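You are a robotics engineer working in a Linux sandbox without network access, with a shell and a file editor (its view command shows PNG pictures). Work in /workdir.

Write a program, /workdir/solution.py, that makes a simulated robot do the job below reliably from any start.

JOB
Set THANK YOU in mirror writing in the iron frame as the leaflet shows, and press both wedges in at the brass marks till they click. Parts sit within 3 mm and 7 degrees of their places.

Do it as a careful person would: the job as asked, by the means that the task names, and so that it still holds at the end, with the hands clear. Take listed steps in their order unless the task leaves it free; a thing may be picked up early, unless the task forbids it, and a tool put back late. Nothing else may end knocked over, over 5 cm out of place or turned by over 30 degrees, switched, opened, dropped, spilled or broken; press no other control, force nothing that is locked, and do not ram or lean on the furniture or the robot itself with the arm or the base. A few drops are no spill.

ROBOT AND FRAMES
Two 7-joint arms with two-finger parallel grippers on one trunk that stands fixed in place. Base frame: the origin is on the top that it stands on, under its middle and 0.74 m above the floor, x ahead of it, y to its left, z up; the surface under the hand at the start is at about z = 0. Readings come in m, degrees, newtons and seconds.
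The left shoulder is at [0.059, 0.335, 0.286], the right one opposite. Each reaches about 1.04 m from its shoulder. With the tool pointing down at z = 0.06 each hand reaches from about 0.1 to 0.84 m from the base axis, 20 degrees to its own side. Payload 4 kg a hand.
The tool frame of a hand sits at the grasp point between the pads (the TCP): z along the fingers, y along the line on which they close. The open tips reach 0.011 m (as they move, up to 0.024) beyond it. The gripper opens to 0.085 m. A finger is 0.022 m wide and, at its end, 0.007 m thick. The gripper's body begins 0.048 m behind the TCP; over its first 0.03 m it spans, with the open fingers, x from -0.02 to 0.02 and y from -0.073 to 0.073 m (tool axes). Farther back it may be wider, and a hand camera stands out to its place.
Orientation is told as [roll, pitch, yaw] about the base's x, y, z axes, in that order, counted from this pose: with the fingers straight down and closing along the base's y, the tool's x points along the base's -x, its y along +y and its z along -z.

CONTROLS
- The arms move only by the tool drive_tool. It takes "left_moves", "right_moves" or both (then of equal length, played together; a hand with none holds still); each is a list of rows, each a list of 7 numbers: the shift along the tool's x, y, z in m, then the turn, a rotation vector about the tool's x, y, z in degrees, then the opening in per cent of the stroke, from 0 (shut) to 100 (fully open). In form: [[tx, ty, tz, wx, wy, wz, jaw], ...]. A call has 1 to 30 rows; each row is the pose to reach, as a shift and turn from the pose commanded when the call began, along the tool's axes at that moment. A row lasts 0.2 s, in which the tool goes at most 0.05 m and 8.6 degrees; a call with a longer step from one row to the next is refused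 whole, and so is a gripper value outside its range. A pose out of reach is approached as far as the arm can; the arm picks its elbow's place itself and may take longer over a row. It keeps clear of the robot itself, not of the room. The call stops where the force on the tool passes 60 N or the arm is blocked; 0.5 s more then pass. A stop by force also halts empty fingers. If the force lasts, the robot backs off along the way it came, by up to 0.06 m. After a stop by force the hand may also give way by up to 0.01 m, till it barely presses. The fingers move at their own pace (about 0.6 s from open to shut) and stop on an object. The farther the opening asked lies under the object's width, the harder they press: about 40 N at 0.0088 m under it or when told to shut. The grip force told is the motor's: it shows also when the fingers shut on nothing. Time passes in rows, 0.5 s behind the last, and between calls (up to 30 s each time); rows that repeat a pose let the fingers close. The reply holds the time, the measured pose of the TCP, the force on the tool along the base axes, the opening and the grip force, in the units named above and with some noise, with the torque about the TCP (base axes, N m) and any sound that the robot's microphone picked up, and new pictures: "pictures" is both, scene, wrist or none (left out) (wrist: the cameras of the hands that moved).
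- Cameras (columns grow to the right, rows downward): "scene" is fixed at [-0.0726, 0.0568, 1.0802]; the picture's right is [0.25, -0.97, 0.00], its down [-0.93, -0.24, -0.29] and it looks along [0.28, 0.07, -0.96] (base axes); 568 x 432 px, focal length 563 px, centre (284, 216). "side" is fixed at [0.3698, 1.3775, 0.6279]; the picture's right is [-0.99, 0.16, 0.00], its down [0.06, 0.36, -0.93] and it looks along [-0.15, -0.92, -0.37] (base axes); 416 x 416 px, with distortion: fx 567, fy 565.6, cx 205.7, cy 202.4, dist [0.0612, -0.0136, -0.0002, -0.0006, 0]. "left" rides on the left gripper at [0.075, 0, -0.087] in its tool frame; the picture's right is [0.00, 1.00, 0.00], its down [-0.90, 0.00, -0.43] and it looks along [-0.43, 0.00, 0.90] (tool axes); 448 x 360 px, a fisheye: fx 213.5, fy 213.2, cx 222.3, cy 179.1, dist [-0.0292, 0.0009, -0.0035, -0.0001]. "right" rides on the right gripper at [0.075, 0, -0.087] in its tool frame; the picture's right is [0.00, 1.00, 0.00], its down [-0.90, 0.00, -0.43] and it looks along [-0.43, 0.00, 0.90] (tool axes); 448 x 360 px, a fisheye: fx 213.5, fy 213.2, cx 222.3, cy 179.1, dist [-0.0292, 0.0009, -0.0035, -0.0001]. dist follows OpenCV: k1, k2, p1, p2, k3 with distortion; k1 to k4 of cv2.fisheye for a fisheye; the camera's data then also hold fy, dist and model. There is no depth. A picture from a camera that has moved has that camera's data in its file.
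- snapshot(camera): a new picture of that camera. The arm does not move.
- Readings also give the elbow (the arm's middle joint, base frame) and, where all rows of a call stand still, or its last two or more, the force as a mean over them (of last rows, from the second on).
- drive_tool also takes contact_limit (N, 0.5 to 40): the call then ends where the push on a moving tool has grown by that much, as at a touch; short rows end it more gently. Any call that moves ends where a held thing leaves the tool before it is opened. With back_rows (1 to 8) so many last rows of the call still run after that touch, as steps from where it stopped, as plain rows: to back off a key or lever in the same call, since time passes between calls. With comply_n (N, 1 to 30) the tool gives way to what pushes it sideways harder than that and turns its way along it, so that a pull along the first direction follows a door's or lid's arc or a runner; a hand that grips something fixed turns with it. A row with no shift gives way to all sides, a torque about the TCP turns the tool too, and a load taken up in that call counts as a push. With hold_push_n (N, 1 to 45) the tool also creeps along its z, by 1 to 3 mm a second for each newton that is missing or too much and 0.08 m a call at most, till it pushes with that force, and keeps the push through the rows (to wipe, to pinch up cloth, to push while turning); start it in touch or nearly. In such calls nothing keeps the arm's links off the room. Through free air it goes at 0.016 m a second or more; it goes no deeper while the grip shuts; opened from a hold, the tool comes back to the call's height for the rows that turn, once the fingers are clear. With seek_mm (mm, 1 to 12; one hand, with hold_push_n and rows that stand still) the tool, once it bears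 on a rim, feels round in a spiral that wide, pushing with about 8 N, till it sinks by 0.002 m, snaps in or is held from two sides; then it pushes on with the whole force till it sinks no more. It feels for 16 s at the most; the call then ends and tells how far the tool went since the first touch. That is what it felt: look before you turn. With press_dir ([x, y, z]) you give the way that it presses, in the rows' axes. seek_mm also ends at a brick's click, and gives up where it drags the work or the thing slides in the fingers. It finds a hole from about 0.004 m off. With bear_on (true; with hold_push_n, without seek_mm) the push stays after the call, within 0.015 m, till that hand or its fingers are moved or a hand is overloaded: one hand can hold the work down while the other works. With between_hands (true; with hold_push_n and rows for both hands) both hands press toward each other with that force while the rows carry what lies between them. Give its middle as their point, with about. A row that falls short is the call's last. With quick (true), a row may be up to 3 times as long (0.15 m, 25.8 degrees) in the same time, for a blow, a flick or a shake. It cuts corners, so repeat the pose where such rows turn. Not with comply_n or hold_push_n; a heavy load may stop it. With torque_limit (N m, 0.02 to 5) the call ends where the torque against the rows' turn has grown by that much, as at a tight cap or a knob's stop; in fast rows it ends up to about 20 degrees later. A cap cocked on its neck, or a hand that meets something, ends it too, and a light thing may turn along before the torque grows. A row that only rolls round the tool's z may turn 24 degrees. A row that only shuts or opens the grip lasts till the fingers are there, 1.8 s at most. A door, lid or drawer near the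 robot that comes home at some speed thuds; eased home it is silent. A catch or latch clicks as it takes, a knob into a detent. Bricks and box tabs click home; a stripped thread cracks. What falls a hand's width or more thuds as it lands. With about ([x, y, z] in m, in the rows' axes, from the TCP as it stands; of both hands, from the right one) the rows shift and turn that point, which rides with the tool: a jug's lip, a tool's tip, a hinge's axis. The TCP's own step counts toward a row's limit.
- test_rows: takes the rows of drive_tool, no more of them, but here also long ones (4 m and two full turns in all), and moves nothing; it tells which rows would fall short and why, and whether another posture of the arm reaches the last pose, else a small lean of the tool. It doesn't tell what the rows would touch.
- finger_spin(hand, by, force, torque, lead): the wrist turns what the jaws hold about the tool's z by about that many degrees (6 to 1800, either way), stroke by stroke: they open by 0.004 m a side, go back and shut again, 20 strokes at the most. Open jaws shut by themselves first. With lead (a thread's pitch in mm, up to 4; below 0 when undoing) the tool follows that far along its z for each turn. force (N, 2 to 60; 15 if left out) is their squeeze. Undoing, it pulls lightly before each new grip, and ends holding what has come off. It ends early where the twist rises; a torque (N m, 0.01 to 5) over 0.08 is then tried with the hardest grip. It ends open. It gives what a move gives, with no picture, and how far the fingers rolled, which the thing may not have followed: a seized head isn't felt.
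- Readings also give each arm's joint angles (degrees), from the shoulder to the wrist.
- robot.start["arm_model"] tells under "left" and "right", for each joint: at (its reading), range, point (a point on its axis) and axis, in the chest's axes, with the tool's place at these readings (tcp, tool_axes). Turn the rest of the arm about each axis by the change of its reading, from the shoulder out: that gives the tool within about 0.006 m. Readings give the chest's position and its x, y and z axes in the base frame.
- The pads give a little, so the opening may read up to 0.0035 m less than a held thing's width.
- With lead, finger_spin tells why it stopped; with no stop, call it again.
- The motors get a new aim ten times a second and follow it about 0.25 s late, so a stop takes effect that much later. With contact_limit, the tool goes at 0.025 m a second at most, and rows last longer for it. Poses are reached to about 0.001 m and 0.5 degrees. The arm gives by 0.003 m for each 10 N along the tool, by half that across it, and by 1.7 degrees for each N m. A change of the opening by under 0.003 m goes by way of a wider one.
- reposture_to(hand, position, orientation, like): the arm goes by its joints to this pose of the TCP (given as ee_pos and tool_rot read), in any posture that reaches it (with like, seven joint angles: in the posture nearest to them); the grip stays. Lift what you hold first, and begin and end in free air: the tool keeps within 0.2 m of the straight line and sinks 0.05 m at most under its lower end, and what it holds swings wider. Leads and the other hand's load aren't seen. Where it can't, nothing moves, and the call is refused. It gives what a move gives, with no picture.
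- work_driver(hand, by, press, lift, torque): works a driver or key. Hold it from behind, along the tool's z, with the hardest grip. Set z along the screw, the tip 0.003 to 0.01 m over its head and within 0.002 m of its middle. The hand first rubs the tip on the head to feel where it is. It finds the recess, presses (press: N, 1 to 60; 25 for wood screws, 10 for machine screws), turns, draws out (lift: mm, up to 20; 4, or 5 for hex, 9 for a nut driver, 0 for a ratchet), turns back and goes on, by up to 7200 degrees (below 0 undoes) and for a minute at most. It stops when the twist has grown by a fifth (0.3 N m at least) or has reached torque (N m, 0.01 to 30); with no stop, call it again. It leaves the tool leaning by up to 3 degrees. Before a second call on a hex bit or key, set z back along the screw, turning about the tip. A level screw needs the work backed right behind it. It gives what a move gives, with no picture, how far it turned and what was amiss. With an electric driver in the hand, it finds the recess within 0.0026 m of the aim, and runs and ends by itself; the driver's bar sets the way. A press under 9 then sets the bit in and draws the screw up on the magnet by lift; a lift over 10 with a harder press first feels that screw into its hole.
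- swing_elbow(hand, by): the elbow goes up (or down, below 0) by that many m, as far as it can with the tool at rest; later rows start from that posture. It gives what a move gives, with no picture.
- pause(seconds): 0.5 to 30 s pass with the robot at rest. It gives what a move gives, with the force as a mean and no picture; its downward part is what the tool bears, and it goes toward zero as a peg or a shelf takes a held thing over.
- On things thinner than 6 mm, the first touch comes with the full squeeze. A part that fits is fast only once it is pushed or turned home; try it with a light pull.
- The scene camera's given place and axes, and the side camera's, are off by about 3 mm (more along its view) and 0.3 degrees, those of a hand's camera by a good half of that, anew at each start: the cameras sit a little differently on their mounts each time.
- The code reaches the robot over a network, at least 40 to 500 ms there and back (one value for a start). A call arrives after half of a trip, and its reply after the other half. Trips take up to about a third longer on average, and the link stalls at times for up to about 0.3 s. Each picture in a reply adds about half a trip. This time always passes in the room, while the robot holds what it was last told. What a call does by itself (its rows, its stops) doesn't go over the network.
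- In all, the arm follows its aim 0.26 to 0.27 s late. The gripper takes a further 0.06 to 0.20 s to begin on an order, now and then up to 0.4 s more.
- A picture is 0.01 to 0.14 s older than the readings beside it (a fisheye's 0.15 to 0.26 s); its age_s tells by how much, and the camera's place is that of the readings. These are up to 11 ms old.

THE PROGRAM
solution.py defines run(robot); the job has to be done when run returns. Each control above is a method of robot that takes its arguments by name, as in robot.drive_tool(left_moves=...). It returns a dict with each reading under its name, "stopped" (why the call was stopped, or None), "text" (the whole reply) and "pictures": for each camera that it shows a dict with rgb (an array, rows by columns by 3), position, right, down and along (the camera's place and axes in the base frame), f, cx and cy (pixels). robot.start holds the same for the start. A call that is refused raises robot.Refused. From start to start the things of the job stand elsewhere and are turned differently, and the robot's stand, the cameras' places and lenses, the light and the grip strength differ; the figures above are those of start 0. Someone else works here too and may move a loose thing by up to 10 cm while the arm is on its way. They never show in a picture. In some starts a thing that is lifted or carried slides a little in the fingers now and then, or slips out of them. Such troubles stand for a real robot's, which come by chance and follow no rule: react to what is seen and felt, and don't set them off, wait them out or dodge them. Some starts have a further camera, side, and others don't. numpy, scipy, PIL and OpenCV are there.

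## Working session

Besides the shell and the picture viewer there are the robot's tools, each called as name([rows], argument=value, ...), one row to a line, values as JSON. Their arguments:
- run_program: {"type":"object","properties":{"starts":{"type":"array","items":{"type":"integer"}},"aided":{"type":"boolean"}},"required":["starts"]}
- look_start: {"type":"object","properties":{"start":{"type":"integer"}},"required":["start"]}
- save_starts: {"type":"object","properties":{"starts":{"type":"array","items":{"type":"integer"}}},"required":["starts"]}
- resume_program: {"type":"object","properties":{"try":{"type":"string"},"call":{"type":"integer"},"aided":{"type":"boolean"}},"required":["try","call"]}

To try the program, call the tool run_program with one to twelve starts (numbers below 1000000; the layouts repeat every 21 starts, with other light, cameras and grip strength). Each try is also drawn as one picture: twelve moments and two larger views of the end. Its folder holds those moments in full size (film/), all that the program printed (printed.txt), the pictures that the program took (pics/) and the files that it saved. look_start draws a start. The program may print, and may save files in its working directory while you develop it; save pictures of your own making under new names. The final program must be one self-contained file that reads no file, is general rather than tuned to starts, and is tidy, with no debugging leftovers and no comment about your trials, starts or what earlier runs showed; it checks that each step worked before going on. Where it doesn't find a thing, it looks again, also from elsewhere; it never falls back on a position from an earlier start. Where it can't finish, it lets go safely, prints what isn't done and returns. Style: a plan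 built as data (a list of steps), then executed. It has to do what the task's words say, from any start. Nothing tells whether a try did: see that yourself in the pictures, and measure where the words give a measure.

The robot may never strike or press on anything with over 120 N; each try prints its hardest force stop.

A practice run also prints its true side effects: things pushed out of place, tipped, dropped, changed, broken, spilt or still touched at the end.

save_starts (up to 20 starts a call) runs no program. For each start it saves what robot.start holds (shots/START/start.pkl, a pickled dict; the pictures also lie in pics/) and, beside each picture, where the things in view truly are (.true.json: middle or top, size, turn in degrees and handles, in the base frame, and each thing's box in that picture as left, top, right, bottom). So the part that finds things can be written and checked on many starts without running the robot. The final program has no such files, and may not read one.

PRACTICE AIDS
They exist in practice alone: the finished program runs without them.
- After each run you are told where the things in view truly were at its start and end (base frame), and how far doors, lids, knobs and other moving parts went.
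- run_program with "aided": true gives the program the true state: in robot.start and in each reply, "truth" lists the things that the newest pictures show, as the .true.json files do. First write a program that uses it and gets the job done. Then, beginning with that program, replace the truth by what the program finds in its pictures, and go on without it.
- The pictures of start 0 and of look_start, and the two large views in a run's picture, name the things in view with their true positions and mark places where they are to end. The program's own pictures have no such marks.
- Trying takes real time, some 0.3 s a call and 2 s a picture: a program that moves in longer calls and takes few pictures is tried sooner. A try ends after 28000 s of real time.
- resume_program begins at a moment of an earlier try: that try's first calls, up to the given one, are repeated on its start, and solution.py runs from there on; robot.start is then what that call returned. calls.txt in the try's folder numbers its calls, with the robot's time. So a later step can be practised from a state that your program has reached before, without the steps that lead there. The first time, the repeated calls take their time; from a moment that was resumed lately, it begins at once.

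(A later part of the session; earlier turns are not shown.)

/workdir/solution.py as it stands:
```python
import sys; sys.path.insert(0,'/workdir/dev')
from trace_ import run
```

```bash
cd /workdir && cat src/g_grips.py src/h_shop.py
```

```text
# ---------------------------------------------------------------- choosing grips

PAD = np.array([11, 37]) * MM  # half the width of a finger's pad, and its length


@dataclass
class Hold:
    """A way to take a part and where to put it."""
    arm: Arm
    tool: np.ndarray  # the tool's pose in the part's axes
    width: float
    gap: float  # between each open finger and the part
    goal: np.ndarray = None


def grip_pose(width, closing, approach, point):
    """The tool's pose when its fingertips end at this point."""
    return pose(point - tip(width) * approach, np.column_stack([np.cross(closing, approach), closing, approach]))


def all_grips(part):
    """For each axis that the fingers can close along: width, tool poses in the part's axes, and how firm each is."""
    half, down = part.shape.half, -part.pose[2, :3]
    for axis in np.flatnonzero((half < 20 * MM) & (np.abs(down) < 0.66)):
        closing, first, second = np.roll(np.eye(3), -axis, axis=0)
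        across = np.linspace(-0.95, 0.95, 15)
        face = (across[:, None, None] * first + across[:, None] * second).reshape(-1, 3) * half
        cell = 4 * np.prod(np.delete(half, axis)) / len(face)
        tools, firmness = [], []
        for approach in (turn(closing, angle) @ first for angle in range(0, 360, 15)):
            if approach @ down < 0.45:
                continue
            side, depth = np.cross(closing, approach), min(np.abs(approach) @ half, 16 * MM)
            for reach, offset in itertools.product(np.arange(4 * MM - depth, depth, 2.5 * MM), np.arange(-8, 9, 4) * MM):
                behind = reach - face @ approach
                held = face[(behind > 0) & (behind < PAD[1]) & (np.abs(face @ side - offset) < PAD[0])]
                if len(held) * cell > 40 * MM ** 2:
                    firm = min(len(held) * cell / (220 * MM ** 2), 1) - 15 * np.linalg.norm(held.mean(0))
                    for way in (1, -1):
                        tools.append(grip_pose(2 * half[axis], way * closing, approach, reach * approach + offset * side))
                        firmness.append(firm - 0.25 * (axis == 2))
        yield 2 * half[axis], np.array(tools), np.array(firmness)


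def lifted(tools, height):
    """Tool poses drawn up by a height, in the direction that keeps the fingers astride the part."""
    tools = np.array(tools)
    tools[..., :3, 3] += height * unit(Z - tools[..., :3, 1] * tools[..., 2:3, 1])
    return tools


def hover_height(part_pose, shape):
    return max(55 * MM, np.abs(part_pose[2, :3]) @ shape.half + 35 * MM)


def leeway(hand, tools, width, gap, height, ground, obstacles):
    """How much room the hand has to come down to each tool pose and to shut there; below 0 where it cannot."""
    room = np.where(reachable(hand, tools) & reachable(hand, lifted(tools, height)), FAR, -1.0)
    wide = hand_boxes(width + 2 * gap)
    for rise, boxes, fixed, bonus in ((0, finger_boxes(width), ground, 3 * MM), (0, wide, ground, 3 * MM),
                                      (0, wide, obstacles, 0), (height / 3, wide, obstacles, 0), (height, wide, obstacles, 0)):
        left = room > -2 * MM
        if left.any():
            least = clearance(lifted(tools[left], rise), boxes, fixed)
            room[left] = np.minimum(room[left], np.where(least < 0.9 * MM, -1, least + bonus) if bonus else least)
    return room


def flips_left(name, rotation):
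    """How many quarter turns part a resting pose from upright."""
    if name == "bar":
        return (1, 2, 0)[np.abs(rotation[2]).argmax()]
    return round(1 - rotation[2, 2])


REST_TURNS = [np.eye(3), turn(X, 90), turn(X, -90), turn(Y, 90), turn(Y, -90), turn(X, 180)]


# ---------------------------------------------------------------- handling the parts

TABLE = ((-0.46, 0.46), (-0.32, 0.3))
SPARES = ("E", "R")


class Shop:
    """The two arms, and what is known of the room and the parts."""

    def __init__(self, robot):
        self.robot, self.readings = robot, dict(robot.start)
        self.arms = [Arm(robot, self.readings, hand) for hand in HANDS]
        self.arm, self.parked = self.arms[0], []
        self.room = self.finder = None
        self.parts, self.surveyed = [], False

    # ---- moving about

    def others(self, part):
        return [other for other in self.parts if other is not part]

    def obstacles(self, arm):
        idle, = (other for other in self.arms if other is not arm)
        unknown = [] if self.surveyed else [slab(self.room.frame, (-600, 600), (-400, 400), (0, 40))]
        return (self.room.fixtures() + [part.box for part in self.parts] + unknown
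                + (idle.outline() if idle in self.parked or arm is self.arm else []))

    def park(self, arm):
        """Draws an arm back to where it is farthest from the work."""
        spots = np.array([pose(SHOULDERS[arm.hand] * (1, 1, 0) + turn(Z, angle) @ (0.23, 0, 0.26), hand_turn(angle + 180))
                          for angle in range(-90, 91, 10)])
        x, y, _ = self.room.local(spots[:, :3, 3]).T
        free = (clearance(spots, hand_boxes(STROKE), self.room.upright()) >= FAR) & (y > -0.37) & (np.abs(x) < 0.5)
        self.arm = arm
        arm.travel(spots[np.argmax(np.hypot(x, y) * free)], self.obstacles(arm))
        self.parked.append(arm)

    def go(self, arm, goal):
        for other in self.arms:
            if other is not arm and other not in self.parked:
                self.park(other)
        self.arm, self.parked = arm, [other for other in self.parked if other is not arm]
        arm.travel(goal, self.obstacles(arm))

    def effort(self, arm, tools):
        """A rough cost, in degrees of joint travel, of bringing an arm to each tool pose."""
        joints = joints_for(arm.hand, tools)
        strain = np.maximum(np.abs(joints - (0, 30, 95, 0, 60, 0)) - (90, 35, 35, 60, 38, 140), 0).sum(1)
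        return np.abs(joints - joints_for(arm.hand, arm.pose)).max(1) + 5 * strain + 150 * (arm is not self.arm)

    # ---- looking

    def look(self):
        view = self.arm.look()
        self.room.hide_leaflet(view)
        return view

    def aim(self, point, distance, pitches, liking=lambda arm, tools, ways: 0, arms=None):
        """Brings a camera to a free spot at this distance from a point; tells whether there was one."""
        choices = []
        for arm in arms or self.arms:
            turns = np.array([hand_turn(yaw, pitch) for yaw in range(0, 360, 15) for pitch in pitches])
            ways = turns @ turn(Y, -14) @ -Z
            tools = np.array([pose(point + distance * way - rotation @ arm.lens, rotation)
                              for way, rotation in zip(ways, turns)])
            free = reachable(arm.hand, tools) & (clearance(tools, hand_boxes(STROKE), self.obstacles(arm)) > 12 * MM)
            sights = [pose(point + share * distance * way) for way in ways for share in (0.25, 0.5, 0.75)]
            clear = clearance(sights, [(np.eye(4), np.full(3, 8 * MM))], self.room.upright()).reshape(-1, 3).min(1) > 0
            costs = self.effort(arm, tools) + liking(arm, tools, ways)
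            choices += [(cost, arm, tool) for cost, tool in zip(costs[free & clear], tools[free & clear])]
        if choices:
            _, arm, tool = min(choices, key=lambda choice: choice[0])
            arm.asked = STROKE
            self.go(arm, tool)
        return bool(choices)

    def find_frame(self):
        """Finds the iron frame, draws both arms back and seats both hand cameras by the frame's rim."""
        guesses = frame_guesses(View(self.readings["pictures"]["scene"]))
        for _ in range(3):
            if guesses and guesses[0][0] > 0.05:
                break
            for arm in self.arms:
                arm.move(shifted(arm.pose, 0.05 * (Z - X)))
            pictures = (self.robot.snapshot(camera=camera)["pictures"][camera] for camera in ("scene", *HANDS))
            guesses = sorted(guesses + [guess for picture in pictures for guess in frame_guesses(View(picture))],
                             key=lambda guess: -guess[0])
        if not guesses:
            raise Trouble("the iron frame is not to be seen")
        self.room = Room(guesses[0][1])
        self.finder = Finder(self.room)
        self.park(min(self.arms, key=lambda arm: np.linalg.norm(arm.pose[:3, 3] - SHOULDERS[arm.hand])))

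    def calibrate(self, arm):
        """Looks at the frame from four sides; returns the frame's pose and the views."""
        views = []
        for spin, pitch in sorted(zip((-135, -45, 45, 135), (15, 0, 15, 0)),
                                  reverse=bool(joints_for(arm.hand, arm.pose)[0, 5] > 0)):
            if self.aim(self.room.at(0, 0, RIM), 0.17, [pitch],
                        lambda _, tools, ways: 10 * np.abs(joints_for(arm.hand, tools)[:, 5] - spin), [arm]):
                views.append(arm.look())
        starts = [self.room.frame @ pose((x * MM, y * MM, 0)) for x in (-8, 0, 8) for y in (-8, 0, 8)]
        frame, mount, share = max((fit_rim(views, start) for start in starts), key=lambda fit: fit[2])
        if share < 0.3:
            raise Trouble(f"the {arm.hand} camera does not show the frame's rim")
        for view in views:
            view.frame = view.given @ mount
        arm.mount = arm.mount @ mount
        return frame, views

    def sweep(self, points, arms=None):
        """Views from above of points on the table."""
        points, views = list(points), []
        while points:
            nearest = min(range(len(points)), key=lambda k: np.linalg.norm(points[k] - self.arm.pose[:3, 3]))
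            if self.aim(points.pop(nearest), 0.25, (5, 15, 25), arms=arms):
                views.append(self.arm.look())
        return views

    def share_of(self, arm, points):
        """The points that lie better for this arm than for the other."""
        def awkward(one, point):
            return abs(np.linalg.norm(point[:2] - SHOULDERS[one.hand][:2]) - 0.38)
        return [point for point in points if min(self.arms, key=lambda one: awkward(one, point)) is arm]

    def survey(self, shift=0.0):
        """Looks over the whole table and adds the parts that are not known yet."""
        points = [self.room.at(x + shift, y + shift, 0) for x in (-0.27, -0.09, 0.09, 0.27) for y in (-0.16, 0.09)]
        views, frames = [], []
        for arm in sorted(self.arms, key=lambda arm: arm in self.parked):
            if not self.surveyed:
                frame, close = self.calibrate(arm)
                frames.append(frame)
                self.room.frame, views = blend(frames[0], frame, 0.5), views + close
            views += self.sweep(self.share_of(arm, points), [arm])
        self.room.locate_leaflet(views)
        for view in views:
            self.room.hide_leaflet(view)
        self.parts += self.finder.discover(views, self.parts, TABLE)
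        self.surveyed = True

    def search(self, place, reach=0.13):
        """Looks for parts that are not known round a place; tells whether there are any."""
        views = self.sweep([place * (1, 1, 0)])
        for view in views:
            self.room.hide_leaflet(view)
        area = [np.clip((middle - reach, middle + reach), *limits) for middle, limits in zip(self.room.local(place), TABLE)]
        found = self.finder.discover(views, self.parts, area) if views else []
        self.parts += found
        return bool(found)

    def replace_part(self, part, new):
        self.parts = self.others(part) + ([new] if new else [])
        return new

    def inspect(self, part):
        """Looks at a part from several sides until it is clear what it is and how it lies."""
        views, reading = [], None

        def variety(arm, tools, ways):
            known = [unit(view.eye - part.place) for view in views]
            facing = 250 * ways @ reading.pose[:3, 2] if reading and kind_of(part.name) == "block" else 0
            return 500 * np.max([ways @ way for way in known], axis=0) - facing if known else 0

        while len(views) < 5 and self.aim(part.place, 0.165, (-25, -10, 15, 45, 60) if views else (-10, 15, 40), variety):
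            views.append(self.look())
            if len(views) >= 2:
                reading = self.finder.read(kind_of(part.name), part.place, heading(part.pose[:, 0]), views,
                                           self.others(part), thorough=True)
                if reading and (reading.misfit > 0.6 or reading.misfit < 0.3 and reading.lead > 0.35):
                    break
        if reading is None or reading.misfit > 0.45:
            self.replace_part(part, None)
            self.search(part.place)
            raise Trouble(f"the {kind_of(part.name)} is not as it was seen")
        return self.replace_part(part, replace(reading, studied=True))

    # ---- taking and putting

    def setting_hold(self, part, tools, goals):
        """A hold from among these that takes a part straight to its goal, or None."""
        choices, width = [], 2 * part.shape.half[1]
        for arm, goal, gap in itertools.product(self.arms, goals, (6 * MM, 3 * MM)):
            obstacles = self.obstacles(arm)
            room = leeway(arm.hand, part.pose @ tools, width, gap, hover_height(part.pose, part.shape),
                          obstacles[:2], obstacles[2:])
            costs = (self.effort(arm, part.pose @ tools) + self.effort(arm, goal @ tools) / 2
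                     + 100 * np.maximum(5 - room / MM, 0))
            good = (room > 1.5 * MM) & reachable(arm.hand, goal @ tools) & reachable(arm.hand, lifted(goal @ tools, 0.06))
            choices += [(costs[k], Hold(arm, tools[k], width, gap, goal)) for k in np.flatnonzero(good)]
        return min(choices, key=lambda choice: choice[0], default=(0, None))[1]

    def free_spots(self, part):
        """Open places on the board or the table, the handiest first."""
        reach = 60 * MM if part.name == "bar" else 22 * MM
        points = plane(self.room.frame, np.arange(-0.36, 0.37, 0.015), np.arange(-0.26, 0.13, 0.015)).reshape(-1, 3)
        spots = np.array([pose(point + self.room.level(point) * Z, self.room.frame[:3, :3]) for point in points])
        x, y, _ = np.abs(self.room.local(points) - (*np.mean(BOARD, axis=1) * MM, 0)).T
        edge = np.abs(np.maximum(x - np.ptp(BOARD[0]) / 2 * MM, y - np.ptp(BOARD[1]) / 2 * MM))
        things = self.room.fixtures()[2:] + [other.box for other in self.others(part)]
        room = clearance(spots, [slab(np.eye(4), (-30, 30), (-30, 30), (0, 60))], things)
        costs = np.linalg.norm(points - part.place, axis=1) + np.linalg.norm(points - self.room.frame[:3, 3], axis=1) - 8 * room
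        good = (room > 2 * MM) & (edge > min(reach, 35 * MM))
        return spots[good][np.argsort(costs[good])]

    def resting_goal(self, part, hold, rest, spots):
        """A pose on an open spot in which this hold can leave a part resting so, or None."""
        arm, height = hold.arm, np.abs(rest[2]) @ part.shape.half
        obstacles = [box for box in self.obstacles(arm) if box[0] is not part.pose]
        for spot in spots[:60:4]:
            goals = np.array([spot @ pose(height * Z, turn(Z, yaw) @ rest) for yaw in range(0, 360, 15)])
            tools = goals @ hold.tool
            room = leeway(arm.hand, tools, hold.width, 5 * MM, hover_height(goals[0], part.shape), obstacles[:2], obstacles[2:])
            own = clearance(goals, [(np.eye(4), part.shape.half)], obstacles[2:])
            level = [all(self.room.level(corner) == spot[2, 3] for corner in box_corners(goal, part.shape.half + 6 * MM))
                     for goal in goals]
            good = (room > 3.9 * MM) & (own > 20 * MM) & level
            if good.any():
                swing = np.abs(joints_for(arm.hand, tools) - joints_for(arm.hand, part.pose @ hold.tool)).max(1)
                return goals[good][np.argmin((swing + self.effort(arm, tools) / 2)[good])]
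        return None

    def turning_hold(self, part):
        """A hold that brings a part to an open spot, as near to upright as it can; or None."""
        height, flat_ground, choices = hover_height(part.pose, part.shape), self.room.ground()[:1], []
        for (width, tools, firmness), arm, gap in itertools.product(all_grips(part), self.arms, (6 * MM, 3 * MM)):
            obstacles = self.obstacles(arm)
            room = leeway(arm.hand, part.pose @ tools, width, gap, height, obstacles[:2], obstacles[2:])
            tools, worth = tools[room > 0], (firmness + 0.2 * np.minimum(room / MM, 5))[room > 0]
            if not len(tools):
                continue
            worth -= self.effort(arm, part.pose @ tools) / 800 + 0.5 * (1 + (part.pose @ tools)[:, 2, 2]) ** 2
            for rest in REST_TURNS:
                ends = pose(np.abs(rest[2]) @ part.shape.half * Z, rest) @ tools
                good = (np.abs(ends[:, 2, 1]) < 0.1) & (ends[:, 2, 2] < -0.45)
                good[good] = clearance(ends[good], hand_boxes(width), flat_ground) > 1.5 * MM
                scores = worth - 0.5 * (1 + ends[:, 2, 2]) ** 2 - flips_left(part.name, rest)
                choices += [(scores[k], Hold(arm, tools[k], width, gap), rest)
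                            for k in sorted(np.flatnonzero(good), key=lambda k: -scores[k])[:4]]
        spots = self.free_spots(part)
        for _, hold, rest in sorted(choices, key=lambda choice: -choice[0])[:30]:
            hold.goal = self.resting_goal(part, hold, rest, spots)
            if hold.goal is not None:
                return hold
        return None

    def approach(self, part, hold):
        """Hovers over a part and looks once more; returns the part as it is now seen."""
        hold.arm.asked = max(hold.width + 2 * hold.gap, 60 * MM)
        self.go(hold.arm, lifted(part.pose @ hold.tool, hover_height(part.pose, part.shape)))
        view = self.look()
        seen = self.finder.refit(part, view, self.others(part))
        if seen is None:
            return part
        if seen.misfit > 0.35 or apart(seen.pose, part.pose)[0] > 4 * MM or apart(seen.pose, part.pose)[1] > 8:
            self.replace_part(part, None)
            self.search(part.place)
            raise Trouble(f"the {kind_of(part.name)} has moved")
        if not part.studied:
            seen = self.finder.read(kind_of(part.name), seen.place, heading(seen.pose[:, 0]), seen.views, self.others(part))
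            if seen and (differ(part, seen) or not seen.plain):
                self.replace_part(part, seen)
                raise Trouble(f"the {kind_of(part.name)} looks different from near by")
            seen = seen and self.finder.refit(part, view, self.others(part))
        return self.replace_part(part, seen or part)

    def take(self, part, hold):
        """Grips a part and lifts it."""
        part, arm = self.approach(part, hold), hold.arm
        tool, height = part.pose @ hold.tool, hover_height(part.pose, part.shape)
        arm.asked = hold.width + 2 * hold.gap
        arm.move(lifted(tool, height - 25 * MM))
        blocked = arm.feel(lifted(tool, 5 * MM), 4, step=5 * MM) or arm.feel(tool, 4, step=2.5 * MM)
        if blocked and apart(arm.pose, tool)[0] > 2 * MM:
            arm.move(lifted(tool, height))
            part.studied = part.lead = 0
            raise Trouble(f"the fingers met something over the {kind_of(part.name)}")
        arm.set_fingers(0)
        if not -4 * MM < arm.width - hold.width < 1.5 * MM:
            missed = arm.width
            arm.set_fingers(max(missed, hold.width) + 2 * hold.gap)
            arm.move(lifted(tool, height))
            part.studied = part.lead = 0
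            raise Trouble(f"the fingers shut to {missed / MM:.0f} mm on the {kind_of(part.name)}")
        self.replace_part(part, None)
        arm.load, arm.grip = part, inverse(hold.tool)
        arm.grip[[0, 2], 3] = carry(inverse(arm.pose), part.place)[[0, 2]]
        arm.move(lifted(arm.pose, height))

    def check_grip(self):
        """Looks at the held part and corrects how it is thought to sit in the fingers."""
        arm, view = self.arm, self.look()
        tool, shape = arm.pose, arm.load.shape
        patches = self.finder.patches([view], shape, tool @ arm.grip, self.parts, margin=12 * MM)
        if arm.width < 4 * MM:
            raise Trouble(f"the {kind_of(arm.load.name)} has slipped out")
        if not patches:
            return
        scale = np.degrees(MM / shape.radius)

        def placed(values):
            return tool @ pose(arm.grip[:3, 3] + (values[0] * MM, 0, values[1] * MM), turn(Y, values[2] * scale) @ arm.grip[:3, :3])

        seen = descend(patches, shape, placed, 3, COARSE + SHARP, prior=0.05)
        if misfit(patches, shape, seen) < 0.7 * misfit(patches, shape, tool @ arm.grip):
            arm.grip = inverse(tool) @ seen

    def bring(self, goal, height):
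        """Carries the held part to a height over a pose."""
        self.go(self.arm, shifted(goal @ inverse(self.arm.grip), height * Z))
        self.check_grip()

    def let_go(self, gap, height=55 * MM):
        """Opens the fingers and draws them up; returns the part where it was left."""
        arm = self.arm
        part = Part(arm.load.name, arm.pose @ arm.grip)
        arm.set_fingers(2 * np.abs(arm.grip[1, :3]) @ part.shape.half + 2 * gap)
        arm.load = None
        self.parts.append(part)
        arm.move(lifted(arm.pose, 12 * MM), step=8 * MM)
        arm.move(lifted(arm.pose, height - 12 * MM))
        return part

    def put_down(self, goal):
        """Stands the held part on an open spot and looks how it came to rest."""
        arm, height = self.arm, hover_height(goal, self.arm.load.shape)
        self.bring(goal, 45 * MM)
        tool = goal @ inverse(arm.grip)
        arm.move(shifted(tool, 30 * MM * Z))
        if not arm.feel(shifted(tool, 4 * MM * Z), 3, step=5 * MM):
            arm.feel(shifted(tool, -5 * MM * Z), 2, step=MM)
        part = self.let_go(6 * MM, height)
        arm.set_fingers(STROKE)
        seen = self.finder.read(kind_of(part.name), part.place, heading(part.pose[:, 0]), [self.look()], self.others(part))
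        self.replace_part(part, seen if seen and seen.plain else part)
```

```bash
cd /workdir && cat src/i_job.py dev/trace_.py dev/build.py
```

```text
# ---------------------------------------------------------------- the job

ROWS = (("K", "N", "A", "H", "T"), ("heart", "U", "O", "Y", "heart"))  # from the left, seen from the brass marks
ATTEMPTS = 8


@dataclass(frozen=True)
class Step:
    """One part to be set, with the middle of its place in the frame's axes."""
    action: str
    name: str
    x: float
    y: float
    depth: float  # how far down from its top the fingers may hold it

    def __str__(self):
        return f"{self.action.replace('_', ' ')} ({self.name} at {self.x / MM:.0f}, {self.y / MM:.0f} mm)"


def build_plan():
    """The leaflet's steps in their order: a row, a bar, a row, a bar, the wedges."""
    plan, far = [], INNER[1]
    for row, block_depth, bar_depth in zip(ROWS, (10 * MM, 7.5 * MM), (8 * MM, 4.5 * MM)):
        left = -INNER[0]
        for name in row:
            half = SHAPES[name].half
            action = "close_row" if left + 3 * half[0] > INNER[0] else "set_block"
            plan.append(Step(action, name, left + half[0], far - half[1], block_depth))
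            left += 2 * half[0]
        far -= 2 * SHAPES[row[0]].half[1]
        plan.append(Step("set_bar", "bar", 0.0, far - SHAPES["bar"].half[1], bar_depth))
        far -= 2 * SHAPES["bar"].half[1]
    return plan + [Step("set_wedge", "wedge", x, (far - INNER[1]) / 2, 9 * MM) for x in MARKS]


class Job:
    def __init__(self, robot):
        self.shop = Shop(robot)
        self.done = {}

    def place_of(self, step):
        return self.shop.room.frame @ pose((step.x, step.y, FLOOR + SHAPES[step.name].half[2]))

    def along(self, x=0.0, y=0.0, z=0.0):
        """A shift in mm along the frame's axes."""
        return self.shop.room.frame[:3, :3] @ (x, y, z) * MM

    def held(self):
        """Where the held part is, in mm along the frame's axes."""
        arm = self.shop.arm
        return self.shop.room.local((arm.pose @ arm.grip)[:3, 3]) / MM

    # ---- fetching

    def choose(self, name):
        """The loose part to work on next in order to get one of this name upright."""
        shop = self.shop
        for attempt in range(3):
            loose = [part for part in shop.parts if part not in self.done.values() and kind_of(part.name) == kind_of(name)]
            known = [part for part in loose if part.plain or part.studied and part.tilt < 45]
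            wanted = [part for part in known if part.name == name] or [part for part in loose if part not in known]
            if wanted:
                return min(wanted, key=lambda part: (part.name != name, part.studied and not part.upright,
                                                     np.linalg.norm(part.place - shop.room.frame[:3, 3])))
            shop.parts = list(self.done.values())
            shop.survey(shift=(0, 0.03, -0.03)[attempt])
        return None

    def fetch(self, step):
        """Takes the part for a step, after turning it upright if need be; returns the pose it is to end in."""
        shop, half = self.shop, SHAPES[step.name].half
        offset = 3.5 * MM * (kind_of(step.name) == "block")
        for _ in range(16):
            part = self.choose(step.name)
            if part is None:
                raise LookupError(f"no {step.name} is to be found")
            if not (part.plain or part.studied):
                shop.inspect(part)
                continue
            hold = None
            for same in symmetries(step.name) if part.upright and part.name == step.name else []:
                if (part.pose[:3, :3] @ same)[2, 2] > 0 and hold is None:
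                    tools = np.array([pose(rotation=same) @ grip_pose(2 * half[1], way * Y, -Z, (offset, 0, half[2] - step.depth))
                                      for way in (1, -1)])
                    hold = shop.setting_hold(part, tools, [self.place_of(step) @ pose(rotation=same.T)])
            if hold:
                shop.take(part, hold)
                return hold.goal
            hold = shop.turning_hold(part)
            if hold is None:
                raise Trouble(f"there is no way to grip the {kind_of(part.name)}")
            shop.take(part, hold)
            shop.put_down(hold.goal)
        raise Trouble(f"the {step.name} does not come upright")

    # ---- setting

    def lower(self, goal, what):
        """Brings the held part straight down to a pose, where it must meet nothing."""
        arm = self.shop.arm
        tool = goal @ inverse(arm.grip)
        arm.move(shifted(tool, (38 * MM + arm.load.shape.half[2] + 4 * MM - goal[2, 3]) * Z))
        if arm.feel(tool, 3, step=3 * MM) and arm.pose[2, 3] > tool[2, 3] + 2 * MM:
            raise Trouble(f"the {what} met something on its way down")

    def slide(self, force, x=0.0, y=0.0, z=0.0):
        """Moves the hand by up to so many mm along the frame's axes; tells whether it met this force."""
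        arm = self.shop.arm
        return arm.feel(shifted(arm.pose, self.along(x, y, z)), force, step=MM)

    def set_block(self, step, goal):
        self.shop.bring(goal, 40 * MM)
        self.lower(shifted(goal, self.along(4, -2.5, 2)), "block")
        self.slide(2, y=5)
        self.slide(3, x=-8, y=-0.3)
        self.slide(3, z=-6)
        return self.shop.let_go(2 * MM)

    def close_row(self, step, goal):
        """The last block pushes the row together from over the rim and goes down along its neighbour."""
        self.shop.bring(goal, 40 * MM)
        self.lower(shifted(goal, self.along(4, -1.5, 14.5)), "block")
        for lean in (0.6, 1.2, 0.0, 1.8):
            self.slide(4, x=-8)
            arm = self.shop.arm
            arm.move(shifted(arm.pose, self.along(x=-lean)))
            self.slide(10, z=-20)
            if self.held()[2] < goal[2, 3] / MM + 2:
                self.slide(3, y=3)
                return self.shop.let_go(2 * MM)
            arm.move(shifted(arm.pose, self.along(x=1.5, z=goal[2, 3] / MM + 14.5 - self.held()[2])))
        raise Trouble("the last block does not go into the row")

    def set_bar(self, step, goal):
        """The bar goes in left end first, clear of the row, and is then pushed up to it."""
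        shop, arm, half = self.shop, self.shop.arm, SHAPES["bar"].half
        cramped = step.y < -20 * MM
        y, rise = (-INNER[1] + half[1] + 3 * MM, 7 * MM) if cramped else (step.y - 18 * MM, 4 * MM)
        level = shifted(goal, self.along((half[0] - INNER[0]) / MM, (y - step.y) / MM, rise / MM))
        pivot = shop.room.frame @ pose((-INNER[0], y, RIM))
        dip = pivot @ pose(rotation=turn(Y, -6)) @ inverse(pivot)
        shop.bring(level, 40 * MM)
        self.lower(shifted(dip @ level, self.along(x=4)), "bar")
        for lean in (0.3, 1.0, -0.4):
            if cramped:
                self.slide(1.5, y=-6)
                arm.move(shifted(arm.pose, self.along(y=1.5)))
            self.slide(2, x=-8)
            dipped = arm.pose
            flat = shifted(inverse(dip) @ dipped, self.along(x=-lean))
            if not arm.feel(flat, 3, step=0.6 * MM) or apart(arm.pose, flat)[1] < 1:
                break
            arm.move(shifted(dipped, self.along(x=2, y=1)))
        else:
            raise Trouble("the bar does not go between the frame's sides")
        if not cramped:
            self.slide(3, z=-8)
        y = self.held()[1] * MM
        part = shop.let_go(2 * MM, 20 * MM)
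        self.push_bar(step, y)
        return part

    def push_bar(self, step, y):
        """Pushes a bar from this place up to its row with the shut fingers, just over the rim."""
        arm, half = self.shop.arm, SHAPES["bar"].half
        tool = pose(self.shop.room.at(0, y - half[1] - 9.5 * MM, RIM + tip(0)), arm.pose[:3, :3])
        tool = resting(CUBE, tool, tool[2, 3] - CUBE.half[2])
        arm.asked = 0
        arm.move(shifted(tool, 20 * MM * Z))
        arm.move(shifted(tool, 6 * MM * Z))
        arm.feel(shifted(tool, -2 * MM * Z), 2, step=MM)
        travel = (step.y - y) / MM + 3.5
        if not self.slide(8, y=travel - 3, z=0.3):
            self.slide(8, y=6)
        arm.move(shifted(arm.pose, self.along(y=-2, z=2)))
        arm.move(lifted(arm.pose, 50 * MM))

    def set_wedge(self, step, goal):
        shop, arm = self.shop, self.shop.arm
        shop.bring(goal, 40 * MM)
        self.lower(shifted(goal, self.along(z=12)), "wedge")
        self.slide(6, z=-14)
        part = shop.let_go(3 * MM, 20 * MM)
        arm.set_fingers(0)
        top = pose(goal[:3, 3] + (SHAPES["wedge"].half[2] + tip(0)) * Z, arm.pose[:3, :3])
        arm.move(pose((*top[:2, 3], arm.pose[2, 3]), top[:3, :3]))
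        arm.feel(top, 3, step=3 * MM)
        for force in (15, 25, 40):
            self.slide(force, z=-15)
        arm.move(lifted(arm.pose, 50 * MM))
        return part

    # ---- checking

    def check(self, step, part):
        """Looks whether a part that was just set is in its place."""
        shop, goal = self.shop, self.place_of(step)
        shop.arm.set_fingers(STROKE)
        seen = shop.finder.refit(Part(step.name, goal), shop.look(), shop.others(part))
        if seen and seen.misfit < 0.35 and apart(seen.pose, goal)[0] < 2.5 * MM and apart(seen.pose, goal)[1] < 5:
            self.done[step] = shop.replace_part(part, seen)
            return
        shop.replace_part(part, None)
        shop.search(goal[:3, 3])
        raise Trouble(f"the {step.name} is not in its place")

    def recover(self):
        """After a trouble: puts down what the hand still holds, or looks for what it has lost."""
        shop, arm = self.shop, self.shop.arm
        part, tool = arm.load, arm.pose
        if part and arm.width < 4 * MM:
            arm.load = None
        arm.move(lifted(tool, max(0.1 - tool[2, 3], 5 * MM)))
        if arm.load:
            part = replace(part, pose=arm.pose @ arm.grip)
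            rest = max(REST_TURNS, key=lambda rest: rest[2] @ part.pose[2, :3])
            goal = shop.resting_goal(part, Hold(arm, inverse(arm.grip), arm.width, 0), rest, shop.free_spots(part))
            if goal is not None:
                shop.put_down(goal)
        elif part:
            shop.search(tool[:3, 3], reach=0.18)

    def carry_out(self, step):
        for _ in range(ATTEMPTS):
            try:
                goal = self.fetch(step)
                self.check(step, getattr(self, step.action)(step, goal))
                return True
            except Trouble as trouble:
                print(f"{step}: {trouble}")
                self.recover()
        return False


def run(robot):
    job, plan = Job(robot), build_plan()
    job.shop.find_frame()
    job.shop.survey()
    for step in plan:
        if not job.carry_out(step):
            break
    job.shop.park(job.shop.arm)
    for step in plan:
        if step not in job.done:
            print(f"not done: {step}")
"""dev wrapper: logs every call, keeps all views and the shop's state for offline study"""
import sys,time,pickle,functools,traceback,types; sys.path.insert(0,'/workdir/dev')
import numpy as np
import core as C
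from core import *
out=None; RD={}; VIEWS=[]; JOB=[]; T0=time.time(); STATES=[]
def P(*a): print(f"{RD.get('time_s',0):6.1f}",*a,file=out,flush=True)
def loc(p): return np.round(JOB[0].shop.room.local(np.asarray(p))*1e3,1).tolist() if JOB and JOB[0].shop.room else np.round(p,3).tolist()
def fmt(x):
    if isinstance(x,Part): return f"<{x.name} {loc(x.place)} yaw{heading((inverse(JOB[0].shop.room.frame)@x.pose)[:,0]):.1f} t{x.tilt:.0f}{'' if x.flat else ' lean'} m{x.misfit:.2f} l{x.lead:.2f}>"
    if isinstance(x,Hold): return f"<{x.arm.hand} w{x.width*1e3:.0f} g{x.gap*1e3:.0f} a{np.round(x.tool[:3,2],2).tolist()} p{np.round(x.tool[:3,3]*1e3).tolist()} ->{fmt(x.goal)}>"
    if isinstance(x,np.ndarray) and x.shape==(4,4): return f"{loc(x[:3,3])}"
    if isinstance(x,np.ndarray) and x.shape==(3,): return f"{loc(x)}"
    if isinstance(x,Step): return str(x)
    if isinstance(x,Arm): return x.hand
    if isinstance(x,View): return f"v{x.number}"
    if isinstance(x,(list,tuple)): return '['+' '.join(map(fmt,x))+']' if len(x)<20 else '[..]'
    if isinstance(x,float): return f'{x:.4g}'
    return str(x)[:60] if not isinstance(x,np.ndarray) else '[arr]'
def wrap_(cls,name,show=None,before=False):
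    f=getattr(cls,name)
    @functools.wraps(f)
    def g(self,*a,**k):
        t=time.time()
        if before: P('>',name,*map(fmt,a if show is None else [a[i] for i in show if i<len(a)]))
        r=f(self,*a,**k)
        if not before or r is not None: P(' ',name,*([] if before else map(fmt,a if show is None else [a[i] for i in show if i<len(a)])),'=',fmt(r),f'({time.time()-t:.1f}s)')
        return r
    setattr(cls,name,g)
class Bot:
    def __init__(s,r): s.r=r; s.start=r.start; s.Refused=r.Refused; s.n=0; s.quiet=False
    def __getattr__(s,name):
        def call(**k):
            L=getattr(s.r,name)(**k); s.n+=1; RD.update(L)
            if name not in('snapshot','pause'):
                h=k.get('hand') or ('left' if 'left_moves' in k else 'right')
                ex={q:v for q,v in L.items() if q not in s.start and 'allow' not in q and 'mean' not in q and q not in('truth','pictures')}
                rows=k.get(h+'_moves',[]); st=L['stopped'] or ''
                st='TOUCH' if 'contact' in st.lower() or 'touch' in st.lower() and len(st)>1000 else st
                F=np.round(JOB[0].shop.room.frame[:3,:3].T@L[h+'_force'],1).tolist() if JOB and JOB[0].shop.room else ''
                P(f"    #{s.n} {name[:5]} {h[0]} n{len(rows)} c{k.get('contact_limit','')} {loc(L[h+'_ee_pos'])} w{L[h+'_width']*1e3:.1f} F{F}",st,ex or '')
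            return L
        return call
_init=View.__init__
def init(self,picture,mount=np.eye(4),hidden=()):
    _init(self,picture,mount,hidden); self.number=len(VIEWS)
    VIEWS.append(dict(pic=picture,view=self,hidden=hidden,truth=RD.get('truth'),t=RD.get('time_s')))
View.__init__=init
_ji=Job.__init__
def ji(self,robot): JOB[:]=[self]; _ji(self,robot)
Job.__init__=ji
for n in ('inspect','search','take','put_down','park','survey'): wrap_(Shop,n,before=True)
wrap_(Shop,'setting_hold',[0]); wrap_(Shop,'turning_hold',[0]); wrap_(Shop,'let_go',[]); wrap_(Arm,'look',[])
wrap_(Finder,'discover',[]); wrap_(Finder,'refit',[0,1]); wrap_(Job,'carry_out',before=True); wrap_(Job,'recover',before=True)
_read=Finder.read; _disc=Finder.discover; IN=[0]
def read(self,kind,place,yaw,views,known,thorough=False):
    t=time.time(); r=_read(self,kind,place,yaw,views,known,thorough)
    if not IN[0]: P('  read',kind,'thorough' if thorough else '',[v.number for v in views][-5:],fmt(r),f'({time.time()-t:.1f}s)')
    return r
def disc(self,*a):
    IN[0]=1
    try: return _disc(self,*a)
    finally: IN[0]=0
Finder.read=read; Finder.discover=disc
_cg=Shop.check_grip
def cg(self):
    g=self.arm.grip.copy(); r=_cg(self); h=self.arm.grip; STATES.append(('grip',len(VIEWS)-1,self.arm.load and self.arm.load.name,self.arm.pose,g,h))
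    P('  grip',np.round((h-g)[:3,3]*1e3,1).tolist(),np.round(turn_vector(h[:3,:3]@g[:3,:3].T),1).tolist()); return r
Shop.check_grip=cg
_lk=Arm.look
def lk(self):
    v=_lk(self); VIEWS[v.number]['parts']=[(p.name,p.pose.copy()) for p in JOB[0].shop.parts]; return v
Arm.look=lk
def run(robot):
    global out,T0
    out=open('dev.txt','w'); T0=time.time(); VIEWS.clear(); STATES.clear(); RD.clear(); JOB.clear()
    def say(*a): P('!!',*a); print(f"{RD.get('time_s',0):.0f}",*a)
    C.print=say
    try: C.run(Bot(robot))
    except BaseException: P(traceback.format_exc()); print(traceback.format_exc()[-600:])
    s=JOB[0].shop
    for d in VIEWS: d['mount']=inverse(d['view'].given)@d['view'].frame; del d['view']
    pickle.dump(dict(views=VIEWS,states=STATES,frame=s.room and s.room.frame,leaflet=s.room and s.room.leaflet),open('log.pkl','wb'))
    print('real',round(time.time()-T0),'views',len(VIEWS))
import glob,sys
src=''.join(open(f).read() for f in sorted(glob.glob('/workdir/src/[a-z]_*.py')))
open('/workdir/dev/core.py','w').write(src)
if 'final' in sys.argv: open('/workdir/solution.py','w').write(src)
print(src.count('\n'),'lines')
```

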